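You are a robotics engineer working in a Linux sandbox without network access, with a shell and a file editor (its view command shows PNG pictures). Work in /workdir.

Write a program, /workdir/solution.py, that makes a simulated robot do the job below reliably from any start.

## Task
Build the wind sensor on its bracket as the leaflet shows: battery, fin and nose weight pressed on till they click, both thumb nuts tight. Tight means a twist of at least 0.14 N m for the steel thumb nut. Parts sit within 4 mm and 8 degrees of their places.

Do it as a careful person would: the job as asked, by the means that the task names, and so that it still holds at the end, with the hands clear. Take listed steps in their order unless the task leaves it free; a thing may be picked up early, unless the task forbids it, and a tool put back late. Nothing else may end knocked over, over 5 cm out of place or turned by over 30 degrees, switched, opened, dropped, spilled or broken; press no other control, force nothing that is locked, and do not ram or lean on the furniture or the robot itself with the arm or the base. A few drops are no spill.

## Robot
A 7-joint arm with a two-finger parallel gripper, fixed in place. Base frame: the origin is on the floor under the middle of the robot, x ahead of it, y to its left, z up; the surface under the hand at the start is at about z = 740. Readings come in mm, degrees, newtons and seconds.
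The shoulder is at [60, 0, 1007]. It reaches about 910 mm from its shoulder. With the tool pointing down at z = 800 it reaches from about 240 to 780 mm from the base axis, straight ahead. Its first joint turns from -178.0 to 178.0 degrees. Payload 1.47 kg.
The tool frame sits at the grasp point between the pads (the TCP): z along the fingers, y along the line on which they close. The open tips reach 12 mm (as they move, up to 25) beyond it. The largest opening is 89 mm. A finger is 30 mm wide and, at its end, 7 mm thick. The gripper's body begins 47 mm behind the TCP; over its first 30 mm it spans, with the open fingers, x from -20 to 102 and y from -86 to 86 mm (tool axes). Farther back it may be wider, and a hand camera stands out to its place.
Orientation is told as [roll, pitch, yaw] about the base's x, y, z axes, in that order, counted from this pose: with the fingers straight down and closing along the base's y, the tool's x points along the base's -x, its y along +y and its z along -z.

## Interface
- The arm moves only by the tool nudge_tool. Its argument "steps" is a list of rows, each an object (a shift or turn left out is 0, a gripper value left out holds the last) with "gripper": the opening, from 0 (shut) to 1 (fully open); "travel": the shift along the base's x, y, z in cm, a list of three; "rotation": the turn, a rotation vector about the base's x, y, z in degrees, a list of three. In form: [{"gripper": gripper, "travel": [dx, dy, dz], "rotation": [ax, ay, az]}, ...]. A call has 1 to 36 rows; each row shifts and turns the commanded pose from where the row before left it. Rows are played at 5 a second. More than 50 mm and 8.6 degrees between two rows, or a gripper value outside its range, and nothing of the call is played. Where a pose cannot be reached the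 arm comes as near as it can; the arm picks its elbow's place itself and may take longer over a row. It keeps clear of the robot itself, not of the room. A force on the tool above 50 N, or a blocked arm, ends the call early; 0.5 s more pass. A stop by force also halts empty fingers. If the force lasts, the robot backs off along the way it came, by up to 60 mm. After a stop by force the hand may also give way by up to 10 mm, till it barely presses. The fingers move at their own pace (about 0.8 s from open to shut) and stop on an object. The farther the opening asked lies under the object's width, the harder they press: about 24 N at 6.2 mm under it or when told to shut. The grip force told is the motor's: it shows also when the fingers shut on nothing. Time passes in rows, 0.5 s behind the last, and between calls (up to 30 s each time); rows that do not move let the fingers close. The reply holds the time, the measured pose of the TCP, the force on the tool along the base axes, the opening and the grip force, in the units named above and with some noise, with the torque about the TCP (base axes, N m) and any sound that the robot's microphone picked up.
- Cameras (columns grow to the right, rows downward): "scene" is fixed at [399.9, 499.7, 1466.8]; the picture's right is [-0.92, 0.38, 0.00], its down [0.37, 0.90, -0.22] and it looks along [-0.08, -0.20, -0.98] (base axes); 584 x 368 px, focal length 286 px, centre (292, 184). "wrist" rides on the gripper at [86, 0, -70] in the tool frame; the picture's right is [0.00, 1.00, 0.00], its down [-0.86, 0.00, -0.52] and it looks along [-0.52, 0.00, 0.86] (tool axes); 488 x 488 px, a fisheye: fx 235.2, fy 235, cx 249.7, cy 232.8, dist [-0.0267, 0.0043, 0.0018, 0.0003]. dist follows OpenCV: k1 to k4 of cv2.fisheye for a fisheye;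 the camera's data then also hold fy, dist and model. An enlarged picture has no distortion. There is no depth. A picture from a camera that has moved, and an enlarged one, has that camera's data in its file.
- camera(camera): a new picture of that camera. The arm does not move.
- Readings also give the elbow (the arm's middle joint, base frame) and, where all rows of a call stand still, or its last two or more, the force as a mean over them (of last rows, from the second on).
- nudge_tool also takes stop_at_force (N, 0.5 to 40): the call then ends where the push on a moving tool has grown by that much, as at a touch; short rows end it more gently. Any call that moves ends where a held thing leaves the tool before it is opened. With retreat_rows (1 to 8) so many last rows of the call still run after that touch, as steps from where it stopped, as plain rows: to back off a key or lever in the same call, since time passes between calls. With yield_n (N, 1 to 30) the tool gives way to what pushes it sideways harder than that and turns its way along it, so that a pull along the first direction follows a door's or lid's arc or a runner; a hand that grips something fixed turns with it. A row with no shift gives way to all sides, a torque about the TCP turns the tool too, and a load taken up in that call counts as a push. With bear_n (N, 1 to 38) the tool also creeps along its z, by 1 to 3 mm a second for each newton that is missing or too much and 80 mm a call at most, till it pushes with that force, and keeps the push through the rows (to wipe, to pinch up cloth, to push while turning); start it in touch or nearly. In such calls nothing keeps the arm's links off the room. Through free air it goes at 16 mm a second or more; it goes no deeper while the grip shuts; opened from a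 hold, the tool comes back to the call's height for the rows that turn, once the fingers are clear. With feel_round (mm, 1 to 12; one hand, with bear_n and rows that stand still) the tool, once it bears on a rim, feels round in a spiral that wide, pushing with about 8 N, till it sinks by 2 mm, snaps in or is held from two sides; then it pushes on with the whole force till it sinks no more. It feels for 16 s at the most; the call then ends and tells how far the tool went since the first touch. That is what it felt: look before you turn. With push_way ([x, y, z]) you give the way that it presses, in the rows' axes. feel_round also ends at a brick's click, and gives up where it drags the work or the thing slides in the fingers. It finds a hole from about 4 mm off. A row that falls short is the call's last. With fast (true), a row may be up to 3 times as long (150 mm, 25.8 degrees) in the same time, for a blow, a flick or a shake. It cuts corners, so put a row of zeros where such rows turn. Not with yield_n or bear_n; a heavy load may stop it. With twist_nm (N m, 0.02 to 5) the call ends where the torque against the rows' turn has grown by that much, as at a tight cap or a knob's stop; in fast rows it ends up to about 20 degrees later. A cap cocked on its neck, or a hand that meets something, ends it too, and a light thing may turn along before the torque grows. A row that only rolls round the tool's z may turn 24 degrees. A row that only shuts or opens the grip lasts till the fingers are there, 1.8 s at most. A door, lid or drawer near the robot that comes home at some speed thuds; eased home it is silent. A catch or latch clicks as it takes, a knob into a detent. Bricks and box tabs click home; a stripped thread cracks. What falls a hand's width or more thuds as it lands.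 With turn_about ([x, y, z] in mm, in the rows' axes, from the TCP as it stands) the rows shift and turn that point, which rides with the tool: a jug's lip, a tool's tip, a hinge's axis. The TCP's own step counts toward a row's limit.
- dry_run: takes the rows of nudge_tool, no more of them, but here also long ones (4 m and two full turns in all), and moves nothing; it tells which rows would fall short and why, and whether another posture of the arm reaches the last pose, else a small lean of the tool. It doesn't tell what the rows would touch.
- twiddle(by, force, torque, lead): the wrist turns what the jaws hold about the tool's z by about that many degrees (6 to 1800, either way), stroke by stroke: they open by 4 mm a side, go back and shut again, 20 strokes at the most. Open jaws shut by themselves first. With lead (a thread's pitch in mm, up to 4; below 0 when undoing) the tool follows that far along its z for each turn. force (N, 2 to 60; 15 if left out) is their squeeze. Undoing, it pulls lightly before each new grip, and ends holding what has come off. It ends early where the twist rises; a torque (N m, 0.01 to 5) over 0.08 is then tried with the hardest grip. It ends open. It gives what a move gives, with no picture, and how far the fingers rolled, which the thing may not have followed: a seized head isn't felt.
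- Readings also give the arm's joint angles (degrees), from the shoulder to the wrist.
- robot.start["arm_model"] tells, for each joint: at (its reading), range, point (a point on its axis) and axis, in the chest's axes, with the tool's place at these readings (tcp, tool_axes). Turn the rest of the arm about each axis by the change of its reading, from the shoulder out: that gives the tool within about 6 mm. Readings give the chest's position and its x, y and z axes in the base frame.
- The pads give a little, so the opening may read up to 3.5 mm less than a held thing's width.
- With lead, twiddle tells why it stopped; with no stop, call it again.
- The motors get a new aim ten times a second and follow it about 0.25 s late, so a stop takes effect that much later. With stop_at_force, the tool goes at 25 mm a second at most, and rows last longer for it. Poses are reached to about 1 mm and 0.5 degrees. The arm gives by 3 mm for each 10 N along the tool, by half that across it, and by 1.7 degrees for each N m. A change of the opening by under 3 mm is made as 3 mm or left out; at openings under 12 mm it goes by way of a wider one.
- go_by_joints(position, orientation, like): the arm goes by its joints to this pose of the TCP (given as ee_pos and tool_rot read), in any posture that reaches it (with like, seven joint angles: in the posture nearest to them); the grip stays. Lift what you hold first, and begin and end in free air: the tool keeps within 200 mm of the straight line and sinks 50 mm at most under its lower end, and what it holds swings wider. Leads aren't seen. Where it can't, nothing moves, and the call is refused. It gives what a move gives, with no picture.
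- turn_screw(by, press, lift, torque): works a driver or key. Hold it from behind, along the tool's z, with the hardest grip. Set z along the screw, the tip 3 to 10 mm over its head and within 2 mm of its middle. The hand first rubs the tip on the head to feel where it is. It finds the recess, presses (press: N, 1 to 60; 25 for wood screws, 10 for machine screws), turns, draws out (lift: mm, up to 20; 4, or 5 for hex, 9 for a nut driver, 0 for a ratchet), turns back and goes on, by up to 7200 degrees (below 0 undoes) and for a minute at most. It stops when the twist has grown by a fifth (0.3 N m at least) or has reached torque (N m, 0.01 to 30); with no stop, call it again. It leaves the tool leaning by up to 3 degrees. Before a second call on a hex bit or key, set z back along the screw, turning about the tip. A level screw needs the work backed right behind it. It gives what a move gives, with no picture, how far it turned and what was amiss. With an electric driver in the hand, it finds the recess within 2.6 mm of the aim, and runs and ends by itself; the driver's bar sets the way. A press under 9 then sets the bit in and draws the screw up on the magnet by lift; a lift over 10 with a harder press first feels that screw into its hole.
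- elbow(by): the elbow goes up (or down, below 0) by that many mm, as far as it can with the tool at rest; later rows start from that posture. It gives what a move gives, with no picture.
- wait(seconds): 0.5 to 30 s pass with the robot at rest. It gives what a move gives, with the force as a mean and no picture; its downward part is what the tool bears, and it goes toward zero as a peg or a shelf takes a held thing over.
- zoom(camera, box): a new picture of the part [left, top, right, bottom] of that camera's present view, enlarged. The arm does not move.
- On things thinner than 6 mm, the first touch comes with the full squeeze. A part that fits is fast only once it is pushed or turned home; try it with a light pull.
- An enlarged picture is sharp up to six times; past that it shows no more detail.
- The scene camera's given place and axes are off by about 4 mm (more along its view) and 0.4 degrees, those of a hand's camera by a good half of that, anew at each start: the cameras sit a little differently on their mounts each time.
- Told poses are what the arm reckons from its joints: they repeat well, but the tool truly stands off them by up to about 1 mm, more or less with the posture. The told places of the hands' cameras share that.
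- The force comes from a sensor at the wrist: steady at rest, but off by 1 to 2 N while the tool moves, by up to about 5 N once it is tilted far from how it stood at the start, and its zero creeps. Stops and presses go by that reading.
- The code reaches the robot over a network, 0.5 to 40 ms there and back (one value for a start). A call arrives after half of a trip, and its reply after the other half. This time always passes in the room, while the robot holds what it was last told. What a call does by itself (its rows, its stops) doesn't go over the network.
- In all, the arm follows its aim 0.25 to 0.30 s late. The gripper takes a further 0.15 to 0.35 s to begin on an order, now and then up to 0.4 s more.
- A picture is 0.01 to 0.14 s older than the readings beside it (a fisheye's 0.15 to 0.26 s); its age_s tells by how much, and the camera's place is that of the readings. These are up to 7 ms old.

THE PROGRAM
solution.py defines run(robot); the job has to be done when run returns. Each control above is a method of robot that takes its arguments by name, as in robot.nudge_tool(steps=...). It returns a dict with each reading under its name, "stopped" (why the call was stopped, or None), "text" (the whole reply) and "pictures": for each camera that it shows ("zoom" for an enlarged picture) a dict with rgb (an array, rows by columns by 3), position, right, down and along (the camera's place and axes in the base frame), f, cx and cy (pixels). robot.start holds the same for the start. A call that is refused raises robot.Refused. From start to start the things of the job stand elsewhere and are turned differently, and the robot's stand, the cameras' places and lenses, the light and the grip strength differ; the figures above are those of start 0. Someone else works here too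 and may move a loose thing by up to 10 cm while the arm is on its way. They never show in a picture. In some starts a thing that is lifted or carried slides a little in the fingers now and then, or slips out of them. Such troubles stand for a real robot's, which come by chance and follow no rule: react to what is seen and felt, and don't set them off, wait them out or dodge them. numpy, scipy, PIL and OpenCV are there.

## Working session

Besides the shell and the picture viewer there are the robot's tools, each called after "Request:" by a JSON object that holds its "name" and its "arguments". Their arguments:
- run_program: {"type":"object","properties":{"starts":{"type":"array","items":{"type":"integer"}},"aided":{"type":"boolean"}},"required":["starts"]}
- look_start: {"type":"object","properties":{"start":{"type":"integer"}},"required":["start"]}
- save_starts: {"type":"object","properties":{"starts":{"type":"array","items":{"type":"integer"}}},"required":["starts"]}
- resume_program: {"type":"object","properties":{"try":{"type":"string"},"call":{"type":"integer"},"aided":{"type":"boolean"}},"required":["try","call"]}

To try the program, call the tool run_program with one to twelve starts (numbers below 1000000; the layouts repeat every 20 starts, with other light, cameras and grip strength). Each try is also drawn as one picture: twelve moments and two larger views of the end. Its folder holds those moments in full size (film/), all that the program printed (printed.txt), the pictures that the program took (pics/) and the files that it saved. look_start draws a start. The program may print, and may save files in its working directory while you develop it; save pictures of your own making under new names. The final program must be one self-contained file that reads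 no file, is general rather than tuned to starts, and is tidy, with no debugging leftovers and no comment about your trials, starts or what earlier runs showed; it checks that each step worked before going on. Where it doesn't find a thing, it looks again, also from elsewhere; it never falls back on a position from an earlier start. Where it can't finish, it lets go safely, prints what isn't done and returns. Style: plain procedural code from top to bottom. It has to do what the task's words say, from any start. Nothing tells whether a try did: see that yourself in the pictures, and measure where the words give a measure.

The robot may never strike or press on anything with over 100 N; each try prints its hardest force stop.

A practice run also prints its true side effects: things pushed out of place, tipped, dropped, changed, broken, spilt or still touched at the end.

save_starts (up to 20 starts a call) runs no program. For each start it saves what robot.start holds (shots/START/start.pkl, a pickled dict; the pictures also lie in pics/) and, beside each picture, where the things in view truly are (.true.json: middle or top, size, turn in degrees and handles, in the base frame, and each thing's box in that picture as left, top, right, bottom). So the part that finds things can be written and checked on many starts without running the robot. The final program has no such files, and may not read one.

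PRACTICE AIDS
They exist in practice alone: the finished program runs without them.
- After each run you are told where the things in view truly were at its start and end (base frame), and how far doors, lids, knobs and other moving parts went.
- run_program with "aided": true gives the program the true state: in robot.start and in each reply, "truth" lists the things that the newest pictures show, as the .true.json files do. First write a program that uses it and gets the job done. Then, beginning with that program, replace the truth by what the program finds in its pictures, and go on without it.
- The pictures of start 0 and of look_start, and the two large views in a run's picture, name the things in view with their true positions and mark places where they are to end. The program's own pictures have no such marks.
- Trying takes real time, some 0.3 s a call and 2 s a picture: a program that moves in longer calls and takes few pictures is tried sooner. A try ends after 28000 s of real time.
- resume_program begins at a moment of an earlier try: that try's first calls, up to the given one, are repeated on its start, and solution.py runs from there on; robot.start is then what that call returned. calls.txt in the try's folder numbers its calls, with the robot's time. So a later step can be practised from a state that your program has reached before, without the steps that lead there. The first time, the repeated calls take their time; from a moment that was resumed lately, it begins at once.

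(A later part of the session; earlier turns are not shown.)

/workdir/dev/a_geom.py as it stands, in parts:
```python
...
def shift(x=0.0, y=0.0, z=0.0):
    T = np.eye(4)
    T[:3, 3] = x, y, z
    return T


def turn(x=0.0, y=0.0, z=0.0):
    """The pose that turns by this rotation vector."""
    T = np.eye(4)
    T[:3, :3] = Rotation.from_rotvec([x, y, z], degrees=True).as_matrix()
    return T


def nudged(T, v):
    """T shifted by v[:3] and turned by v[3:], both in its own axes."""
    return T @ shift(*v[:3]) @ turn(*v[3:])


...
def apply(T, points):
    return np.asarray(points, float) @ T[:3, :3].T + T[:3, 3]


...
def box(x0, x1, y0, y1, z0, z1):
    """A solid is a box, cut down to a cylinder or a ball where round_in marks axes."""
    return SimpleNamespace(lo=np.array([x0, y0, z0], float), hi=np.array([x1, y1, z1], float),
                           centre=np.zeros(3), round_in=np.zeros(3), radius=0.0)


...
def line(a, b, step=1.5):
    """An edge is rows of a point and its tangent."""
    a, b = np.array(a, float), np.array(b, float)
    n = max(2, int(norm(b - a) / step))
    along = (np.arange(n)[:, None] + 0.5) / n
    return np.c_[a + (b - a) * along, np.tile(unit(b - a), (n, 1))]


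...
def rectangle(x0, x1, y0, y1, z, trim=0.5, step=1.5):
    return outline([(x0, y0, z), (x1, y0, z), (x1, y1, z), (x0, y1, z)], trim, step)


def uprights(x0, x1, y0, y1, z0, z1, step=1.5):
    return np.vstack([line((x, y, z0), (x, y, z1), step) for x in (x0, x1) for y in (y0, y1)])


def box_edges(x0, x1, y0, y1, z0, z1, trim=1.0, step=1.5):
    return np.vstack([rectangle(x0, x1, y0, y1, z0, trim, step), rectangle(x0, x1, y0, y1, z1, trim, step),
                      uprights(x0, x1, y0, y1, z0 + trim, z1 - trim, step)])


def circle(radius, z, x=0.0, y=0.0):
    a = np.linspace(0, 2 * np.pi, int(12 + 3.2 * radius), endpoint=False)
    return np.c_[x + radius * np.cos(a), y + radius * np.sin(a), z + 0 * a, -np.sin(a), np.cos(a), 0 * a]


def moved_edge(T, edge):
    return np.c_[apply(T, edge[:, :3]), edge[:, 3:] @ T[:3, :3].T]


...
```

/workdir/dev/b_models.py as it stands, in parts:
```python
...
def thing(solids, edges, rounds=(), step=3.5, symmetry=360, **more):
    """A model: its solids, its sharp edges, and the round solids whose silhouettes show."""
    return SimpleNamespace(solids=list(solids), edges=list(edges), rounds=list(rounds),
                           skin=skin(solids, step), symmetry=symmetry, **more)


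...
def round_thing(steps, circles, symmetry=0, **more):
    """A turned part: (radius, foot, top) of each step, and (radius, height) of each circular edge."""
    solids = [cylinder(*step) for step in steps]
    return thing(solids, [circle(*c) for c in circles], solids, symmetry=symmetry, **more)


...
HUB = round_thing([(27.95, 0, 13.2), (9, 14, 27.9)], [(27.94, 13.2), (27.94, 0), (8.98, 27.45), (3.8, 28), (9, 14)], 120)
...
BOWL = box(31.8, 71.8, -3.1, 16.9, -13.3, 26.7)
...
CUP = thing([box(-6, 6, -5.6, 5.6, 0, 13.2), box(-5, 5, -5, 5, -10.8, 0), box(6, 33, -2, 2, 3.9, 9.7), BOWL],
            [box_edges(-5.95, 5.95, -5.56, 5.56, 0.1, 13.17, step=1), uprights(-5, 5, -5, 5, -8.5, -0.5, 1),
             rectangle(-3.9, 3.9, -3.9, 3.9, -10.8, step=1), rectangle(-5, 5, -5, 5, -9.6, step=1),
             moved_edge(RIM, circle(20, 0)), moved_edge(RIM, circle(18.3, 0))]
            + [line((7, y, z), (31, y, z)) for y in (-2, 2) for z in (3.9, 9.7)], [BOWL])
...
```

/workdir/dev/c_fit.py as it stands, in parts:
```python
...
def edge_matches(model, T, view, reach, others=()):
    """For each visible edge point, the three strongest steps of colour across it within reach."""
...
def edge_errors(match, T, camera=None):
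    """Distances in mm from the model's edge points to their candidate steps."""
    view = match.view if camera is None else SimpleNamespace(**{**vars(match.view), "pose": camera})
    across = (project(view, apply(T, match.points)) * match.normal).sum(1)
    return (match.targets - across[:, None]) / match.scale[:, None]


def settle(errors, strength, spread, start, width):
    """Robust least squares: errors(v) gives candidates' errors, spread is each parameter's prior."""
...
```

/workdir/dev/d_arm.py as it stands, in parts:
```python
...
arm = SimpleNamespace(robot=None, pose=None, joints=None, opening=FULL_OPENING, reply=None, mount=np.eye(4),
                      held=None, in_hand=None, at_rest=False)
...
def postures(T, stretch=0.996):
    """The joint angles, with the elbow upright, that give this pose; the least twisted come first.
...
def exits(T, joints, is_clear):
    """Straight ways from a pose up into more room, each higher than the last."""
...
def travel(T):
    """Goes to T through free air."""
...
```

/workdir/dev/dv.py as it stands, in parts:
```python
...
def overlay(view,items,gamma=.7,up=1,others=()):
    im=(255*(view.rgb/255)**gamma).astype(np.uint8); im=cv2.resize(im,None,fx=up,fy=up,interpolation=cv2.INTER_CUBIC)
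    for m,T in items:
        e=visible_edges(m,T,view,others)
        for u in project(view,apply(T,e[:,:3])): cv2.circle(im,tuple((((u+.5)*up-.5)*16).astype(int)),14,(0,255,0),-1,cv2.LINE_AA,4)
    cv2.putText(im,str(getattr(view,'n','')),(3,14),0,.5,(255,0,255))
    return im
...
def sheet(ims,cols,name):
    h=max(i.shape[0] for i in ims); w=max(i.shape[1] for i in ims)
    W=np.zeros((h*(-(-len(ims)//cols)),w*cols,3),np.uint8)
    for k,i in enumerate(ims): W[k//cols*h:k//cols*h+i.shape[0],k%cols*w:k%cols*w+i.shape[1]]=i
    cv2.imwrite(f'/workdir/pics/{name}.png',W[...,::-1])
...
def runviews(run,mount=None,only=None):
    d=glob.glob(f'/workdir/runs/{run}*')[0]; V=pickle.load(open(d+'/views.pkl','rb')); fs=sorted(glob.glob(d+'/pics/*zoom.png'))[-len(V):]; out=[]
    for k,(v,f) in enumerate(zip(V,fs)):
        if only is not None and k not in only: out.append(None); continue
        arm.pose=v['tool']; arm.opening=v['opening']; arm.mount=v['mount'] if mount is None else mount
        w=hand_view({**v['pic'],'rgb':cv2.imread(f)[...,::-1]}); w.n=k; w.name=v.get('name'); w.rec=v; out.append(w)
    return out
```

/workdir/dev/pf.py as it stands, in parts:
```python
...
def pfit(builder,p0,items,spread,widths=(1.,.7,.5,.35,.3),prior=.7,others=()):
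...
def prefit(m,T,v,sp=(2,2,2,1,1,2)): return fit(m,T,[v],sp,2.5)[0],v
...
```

View /workdir/pics/m1.png

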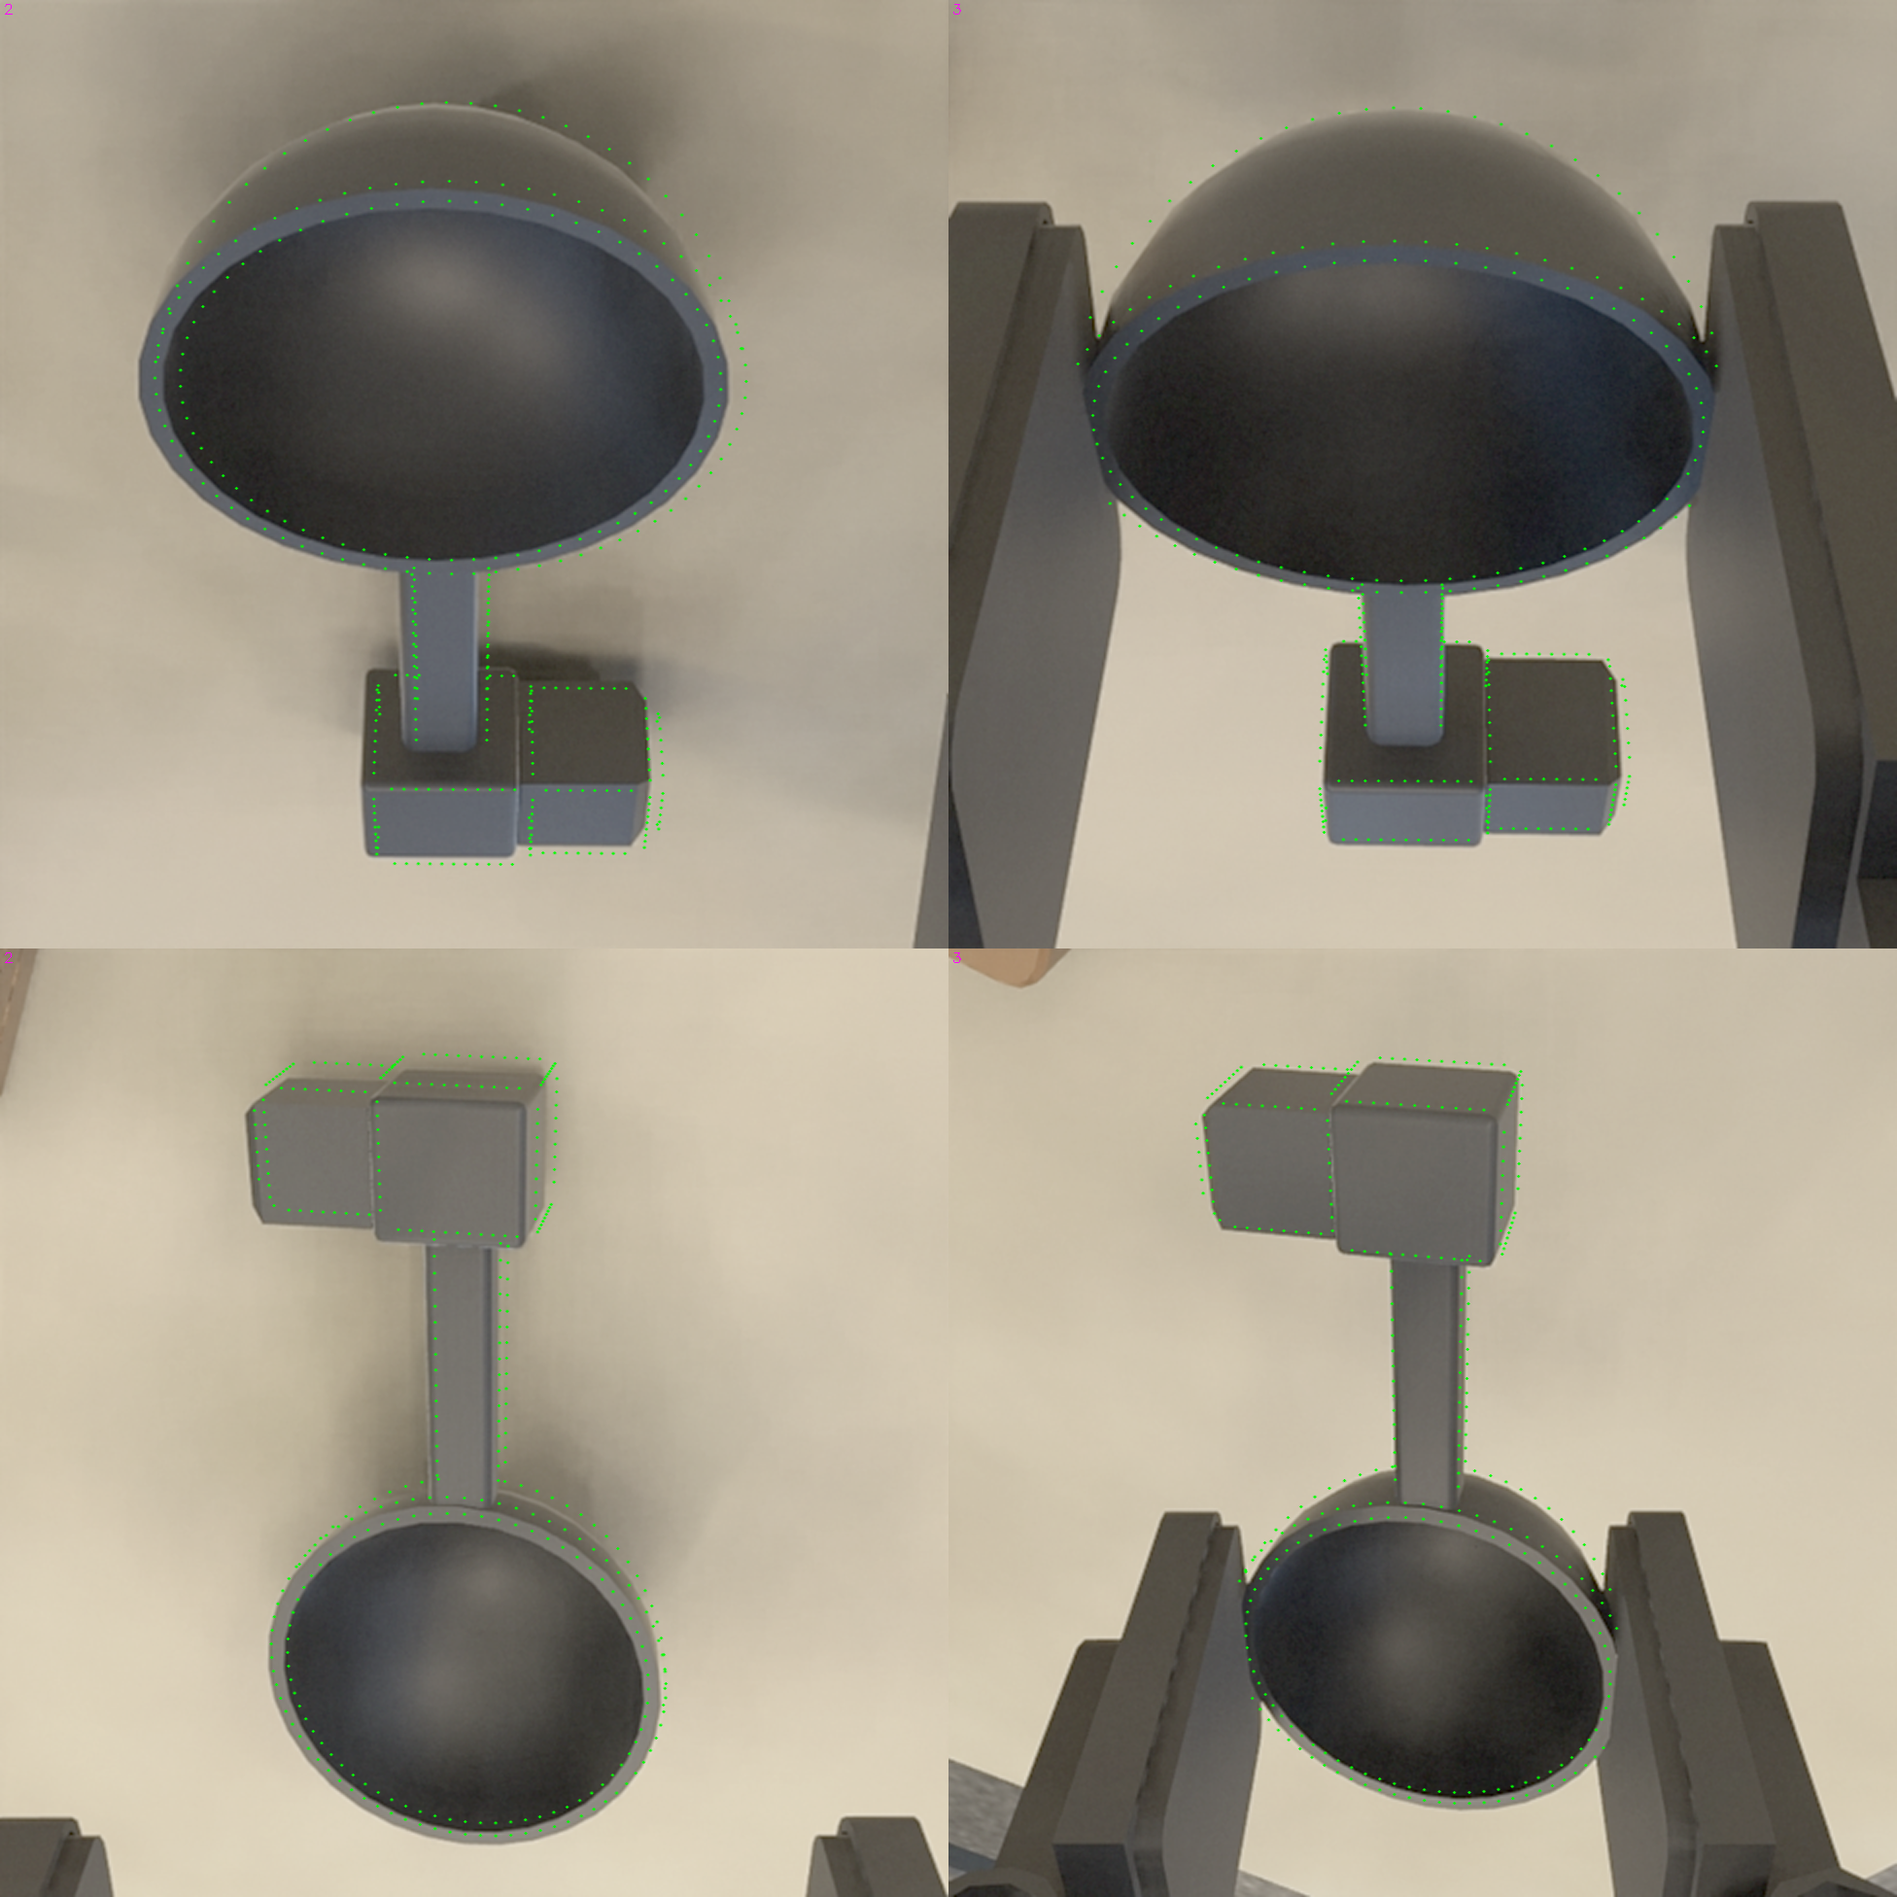

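```bash
cd /workdir/dev; cat > t13.py <<'E'
from pf import *
def sfit(model,T,v,spread,centre,ssp):
    u=np.zeros(9); spread=np.r_[spread,ssp]
    def pose(u):
        S=np.diag(np.r_[1+u[6:]/100,1]); return nudged(T,u[:6])@shift(*centre)@S@shift(*-np.array(centre))
    for w in (2.5,1.5,.8,.6,.4,.3,.3):
        m=edge_matches(model,pose(u),v,1.5*w); u=settle(lambda u:edge_errors(m,pose(u)),m.strength,spread,u,w)
    e=edge_errors(m,pose(u)); e=abs(e).min(1)
    return u,np.median(e),(e<.2).mean(),pose(u)
ims=[]
for run,k,n in (('014',2,'cup 2'),('014',3,'cup 2'),('012',2,'cup 1'),('012',3,'cup 1'),('018',0,'cup 1'),('018',1,'cup 1')):
    v=runviews(run,only=[k])[k]; T=v.rec['world'][n]
    for sp in (.3,3):
        u,med,sh,P=sfit(CUP,T,v,[sp]*3+[3,3,3],BOWL.centre,[5,5,5]); print(run,k,v.rec['opening'],sp,u,'%.3f %.2f'%(med,sh))
    ims.append(overlay(v,[(CUP,P)],up=1,gamma=.5))
sheet(ims,3,'m1')
E
python3 t13.py
```

```text
014 2 53.2 0.3 [ 0.16  0.15  0.96  0.1  -0.21 -0.6  -1.14  1.7  -0.41] 0.047 0.97
014 2 53.2 3 [ 0.35  0.32  1.05  0.16 -0.11 -0.98 -0.36  1.04 -0.54] 0.030 0.96
014 3 38.1 0.3 [-0.14 -0.21 -0.08 -0.63  0.03 -0.08  0.53  0.32 -4.14] 0.036 0.95
014 3 38.1 3 [-0.79 -0.13 -0.06 -0.59  0.04  0.28 -0.01  1.4  -3.67] 0.038 0.96
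012 2 52.1 0.3 [ 0.27 -0.31 -0.67  0.39 -0.56 -1.1  -1.55 -0.48 -1.12] 0.033 0.86
012 2 52.1 3 [ 0.83 -0.04 -0.83 -0.   -0.58 -0.59 -0.68 -1.19 -0.57] 0.033 0.91
012 3 37.3 0.3 [ 0.1  -0.1  -0.09  1.85 -0.41 -0.29 -0.38 -1.17 -4.1 ] 0.042 0.92
012 3 37.3 3 [ 0.83  0.49 -0.2   1.78 -0.38 -0.17  0.56 -0.63 -3.28] 0.045 0.92
018 0 24.0 0.3 [-0.01 -0.56 -0.    0.63  0.6   1.68  1.39 -2.93 -0.55] 0.121 0.71
018 0 24.0 3 [-0.55 -1.39  0.26 -0.22  0.15  2.35  1.01  3.8  -2.26] 0.098 0.74
018 1 11.9 0.3 [-0.04  0.19 -0.07  0.35  0.51  1.    0.82  0.8  -2.12] 0.086 0.77
018 1 11.9 3 [-0.47  0.39 -0.64 -0.28 -0.23  0.49 -0.83  1.55 -0.65] 0.088 0.78
```

```bash
cd /workdir/dev; grep -n "measure\|width" ../runs/009*/printed.txt | cut -c1-150; cat > t14.py <<'E'
exec(open('t13.py').read().split('ims=[]')[0])
import b_models
V=runviews('009')
for v in V:
    n=v.rec['held']
    if n:
        m=getattr(b_models,n.rstrip(' 123').upper()); T=v.rec['tool']@v.rec['in_hand']
        u,med,sh,P=sfit(m,T,v,[3]*3+[3,3,3],(0,0,15),[3,3,3]); print(v.n,n,v.rec['opening'],u,'%.3f %.2f'%(med,sh),apply(T,[0,0,{'bat':16,'bea':11,'hub':14}[n[:3]]]),[t['centre'] for t in v.rec['truth'] if n[:3] in t['name']])
E
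python3 t14.py
```

```text
1:[20] measure bracket [0, 1, 2, 3, 4, 5, 6, 7, 8, 9, 10, 11] [ 0.03 -0.77 -0.75  0.    0.    0.35] support 0.97
3:[24] measure battery [12] [0.38 0.05 0.59 0.   0.   0.58] support 0.99
6:[31] width 21.9
7:[34] measure battery [13] [ 0.92 -0.21 -0.85  0.16 -0.96  0.26] support 1.00
9:[38] measure battery [14] [-0.25  0.32 -3.91 -0.03 -0.06  0.31] support 1.00
10:[39] measure bracket [15] [0.53 0.42 0.19 0.   0.   0.  ] support 1.00
18:[51] measure battery [16] [-0.78 -0.11  0.65 -0.06  0.23  0.4 ] support 1.00
19:[55] measure battery [17] [-0.57 -0.24  0.71 -0.08  0.29 -0.77] support 1.00
23:[61] measure bearing 1 [18] [ 0.2   0.23  0.28  0.    0.   -0.  ] support 0.99
26:[65] width 21.9
27:[68] measure bearing 1 [19] [ 0.3  -0.24  0.41 -0.7  -0.35 -0.  ] support 0.97
29:[72] measure bearing 1 [20] [ 0.06 -0.02  0.19  0.16 -0.05  0.  ] support 0.98
30:[73] measure bracket [21] [-0.18  0.65  0.1   0.    0.    0.  ] support 1.00
35:[82] measure bearing 1 [22] [-0.32  0.59 -0.48  0.22  0.1   0.  ] support 0.96
36:[86] measure bearing 1 [23] [ 0.14 -0.37  0.3   0.35  0.27  0.  ] support 1.00
41:[92] measure bearing 2 [24] [ 0.44  0.32  0.27  0.    0.   -0.  ] support 0.99
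44:[99] width 21.9
45:[102] measure bearing 2 [25] [-0.13 -0.96  0.67 -0.66 -0.35 -0.  ] support 0.98
47:[106] measure bearing 2 [26] [-0.   -0.02  0.05  0.01  0.07  0.  ] support 0.98
48:[107] measure bracket [27] [-0.02 -1.8  -0.07  0.    0.    0.  ] support 1.00
53:[116] measure bearing 2 [28] [-0.33  0.61 -0.48  0.31  0.18 -0.  ] support 0.99
54:[120] measure bearing 2 [29] [ 0.08 -0.24  0.6  -0.16  0.29  0.  ] support 1.00
59:[126] measure hub [30] [-0.63 -0.56 -0.37  0.    0.    0.42] support 0.93
62:[136] width 18.1
63:[139] measure hub [31] [ 0.11  1.64  1.52  1.16 -0.09  0.07] support 0.89
65:[143] measure hub [32] [ 0.    0.03 -0.01  0.02 -0.03  0.06] support 0.86
66:[144] measure bracket [33] [-0.28  2.04  0.08  0.    0.    0.  ] support 0.98
71:[153] measure hub [34] [ 0.1   0.02 -0.    0.11 -0.25  0.  ] support 0.86
72:[157] measure hub [35] [ 0.08  0.06  0.55  1.64  0.1  -0.19] support 0.87
13 battery 21.9 [ 0.51 -0.12 -0.52  0.37 -0.26  0.43 -0.41  0.   -0.53] 0.019 1.00 [539.68 229.22 797.09] [[540.0, 229.0, 797.0]]
14 battery 21.9 [-1.13  0.24 -2.89 -0.31  0.05  0.71 -0.78  0.28 -1.43] 0.032 1.00 [529.9  347.48 825.43] [[529.0, 348.0, 821.0]]
15 battery 21.9 [-0.2  -0.29  0.44 -0.21 -0.14 -0.19  0.04  0.83 -0.28] 0.008 1.00 [529.94 347.91 821.52] [[529.0, 348.0, 821.0]]
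16 battery 21.9 [-0.01 -0.23  0.23 -0.17 -0.26  0.22 -0.24  1.01 -0.55] 0.020 0.99 [531.15 347.   798.02] [[530.0, 347.0, 798.0]]
19 bearing 1 21.9 [ 0.08  0.23  0.09 -0.09 -0.14  0.   -0.15  0.    0.09] 0.013 0.98 [509.81 454.47 791.18] [[510.0, 454.0, 791.0], [226.0, 513.0, 751.0]]
20 bearing 1 21.9 [-0.19  0.42 -0.13  0.69  0.26  0.   -0.27 -0.21 -0.03] 0.013 0.99 [445.08 430.7  871.79] [[445.0, 430.0, 871.0], [226.0, 513.0, 751.0]]
21 bearing 1 21.9 [-0.14  0.16  0.09  0.03  0.02  0.   -0.07 -0.01 -0.01] 0.013 1.00 [445.12 430.77 871.97] [[445.0, 430.0, 871.0], [226.0, 513.0, 751.0]]
22 bearing 1 21.9 [-0.18  0.08 -0.12 -0.1   0.3   0.   -0.47  0.19  0.02] 0.022 0.95 [445.15 431.85 797.87] [[445.0, 431.0, 797.0], [226.0, 513.0, 751.0]]
25 bearing 2 21.9 [-0.44 -0.36  0.18 -0.04 -0.07  0.   -0.1   0.04  0.31] 0.014 0.99 [224.68 512.88 790.67] [[445.0, 431.0, 797.0], [226.0, 512.0, 791.0]]
26 bearing 2 21.9 [-0.21  0.4  -0.22  0.59  0.31  0.   -0.36 -0.24  0.  ] 0.014 0.99 [617.08 263.35 906.44] [[445.0, 431.0, 797.0], [617.0, 263.0, 906.0]]
27 bearing 2 21.9 [-0.06  0.16  0.04  0.05  0.05  0.   -0.09 -0.01 -0.01] 0.015 1.00 [617.1  263.36 906.5 ] [[445.0, 431.0, 797.0], [617.0, 263.0, 906.0]]
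28 bearing 2 21.9 [-0.19 -0.   -0.07 -0.2   0.44  0.   -0.51  0.24  0.13] 0.018 0.91 [616.02 262.47 831.7 ] [[445.0, 431.0, 797.0], [616.0, 262.0, 831.0]]
31 hub 18.1 [ 0.08  0.54  0.55 -0.09  0.06  0.04  0.67  0.1   0.2 ] 0.039 0.92 [453.8  277.06 793.93] [[455.0, 277.0, 794.0]]
32 hub 18.1 [-0.01 -0.55 -0.4  -1.13  0.08  0.06  0.05 -0.39 -0.5 ] 0.040 0.92 [443.87 430.39 875.64] [[444.0, 429.0, 874.0]]
33 hub 18.1 [-0.04 -0.58 -0.15 -1.4   0.16 -0.   -0.13 -0.11 -0.41] 0.042 1.00 [443.88 430.41 875.63] [[444.0, 429.0, 874.0]]
34 hub 18.1 [ 0.08 -0.59 -0.43 -1.06 -0.04 -0.04  0.07 -0.33 -0.64] 0.040 0.92 [446.03 432.63 823.24] [[446.0, 432.0, 822.0]]
```

```bash
cd /workdir/dev
cat > t15.py <<'E'
from pf import *
def cup(p):
    B=box(p.bx-20,p.bx+20,p.by,p.by+20,p.bz-20,p.bz+20); B.centre,B.round_in,B.radius=np.array([p.bx,p.by,p.bz]),np.ones(3),p.br
    RIM=shift(*B.centre)@turn(x=90)
    return thing([box(-p.kx,p.kx,-p.ky,p.ky,0,p.kt),box(-5,5,-5,5,p.pb,0),box(6,33,-p.ay,p.ay,p.a0,p.a1),B],
      [box_edges(-p.kx,p.kx,-p.ky,p.ky,p.k0,p.kt,step=1.003),uprights(-p.px,p.px,-p.py,p.py,-8.5,-.5,1),rectangle(-p.pc,p.pc,-p.pc,p.pc,p.pb,step=1.003),rectangle(-p.px,p.px,-p.py,p.py,p.pe,step=1.05),
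       moved_edge(RIM,circle(p.ro,0)),moved_edge(RIM,circle(p.ri,0))]+[line((7,y,z),(31,y,z)) for y in (-p.ay,p.ay) for z in (p.a0,p.a1)],[B],step=30)
p0=dict(bx=51.8,by=-3.1,bz=6.7,br=19.87,kx=5.95,ky=5.7,k0=.1,kt=13.17,px=5,py=5,pc=3.9,pb=-10.8,pe=-9.6,ro=20.1,ri=18.3,ay=2,a0=3.9,a1=9.7)
items=[]
for run,k,n in (('014',2,'cup 2'),('012',2,'cup 1'),('012',11,'cup 2'),('012',9,'cup 1'),('014',0,'cup 1'),('018',0,'cup 1'),('018',1,'cup 1'),('018',9,'cup 1'),('017',3,'cup 1'),('017',13,'cup 1'),('011',2,'cup 1')):
    v=runviews(run,only=[k])[k]; items.append(prefit(CUP,v.rec['world'][n],v,(1,1,1,2,3,2)))
m,poses=pfit(cup,p0,items,(.3,.3,.3,1,1,1))
sheet([overlay(v,[(m,T)],gamma=.5) for T,(_,v) in zip(poses,items)],4,'m1')
def hub(p):
    h=round_thing([(p.R,0,13.2),(p.r,14,27.5)],[(p.R,p.z1),(p.R,p.z0),(p.r,p.z2),(p.rb,28),(p.r,14),(p.Rc,14),(p.rc,28)],120,step=30)
    h.edges+=[moved_edge(turn(z=a)@shift(p.sx,0,14),e) for a in (30,150,270) for e in (rectangle(-p.s1,p.s1,-p.s1,p.s1,0,step=1.02),rectangle(-p.s2,p.s2,-p.s2,p.s2,p.sz,step=1.03))]
    return h
items=[]
for run,k in (('009',30),('009',31),('009',32),('009',35),('012',0),('012',1),('012',10),('014',1),('019',0),('018',2),('018',5)):
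    v=runviews(run,only=[k])[k]; items.append(prefit(HUB,v.rec['world']['hub'],v,(1,1,.5,1,1,2)))
m,poses=pfit(hub,dict(R=27.95,r=9.0,z1=13.2,z0=0.1,z2=27.45,rb=3.8,Rc=27.2,rc=8.3,sx=18.4,s1=6.23,s2=5.2,sz=-1),items,(.3,.3,.2,1,1,1))
sheet([overlay(v,[(m,T)],gamma=.6) for T,(_,v) in zip(poses,items)],4,'m2')
E
python3 t15.py
```

```text
sup 0.84 bx=51.65, by=-2.84, bz=6.85, br=19.82, kx=5.74, ky=5.85, k0=0.07, kt=13.12, px=5.02, py=5.03, pc=3.81, pb=-10.87, pe=-9.72, ro=20.01, ri=18.33, ay=2.51, a0=4.01, a1=9.81
sup 0.83 R=27.97, r=8.99, z1=13.13, z0=0.22, z2=27.43, rb=3.83, Rc=27.19, rc=8.49, sx=18.42, s1=6.24, s2=5.21, sz=-1.02
```

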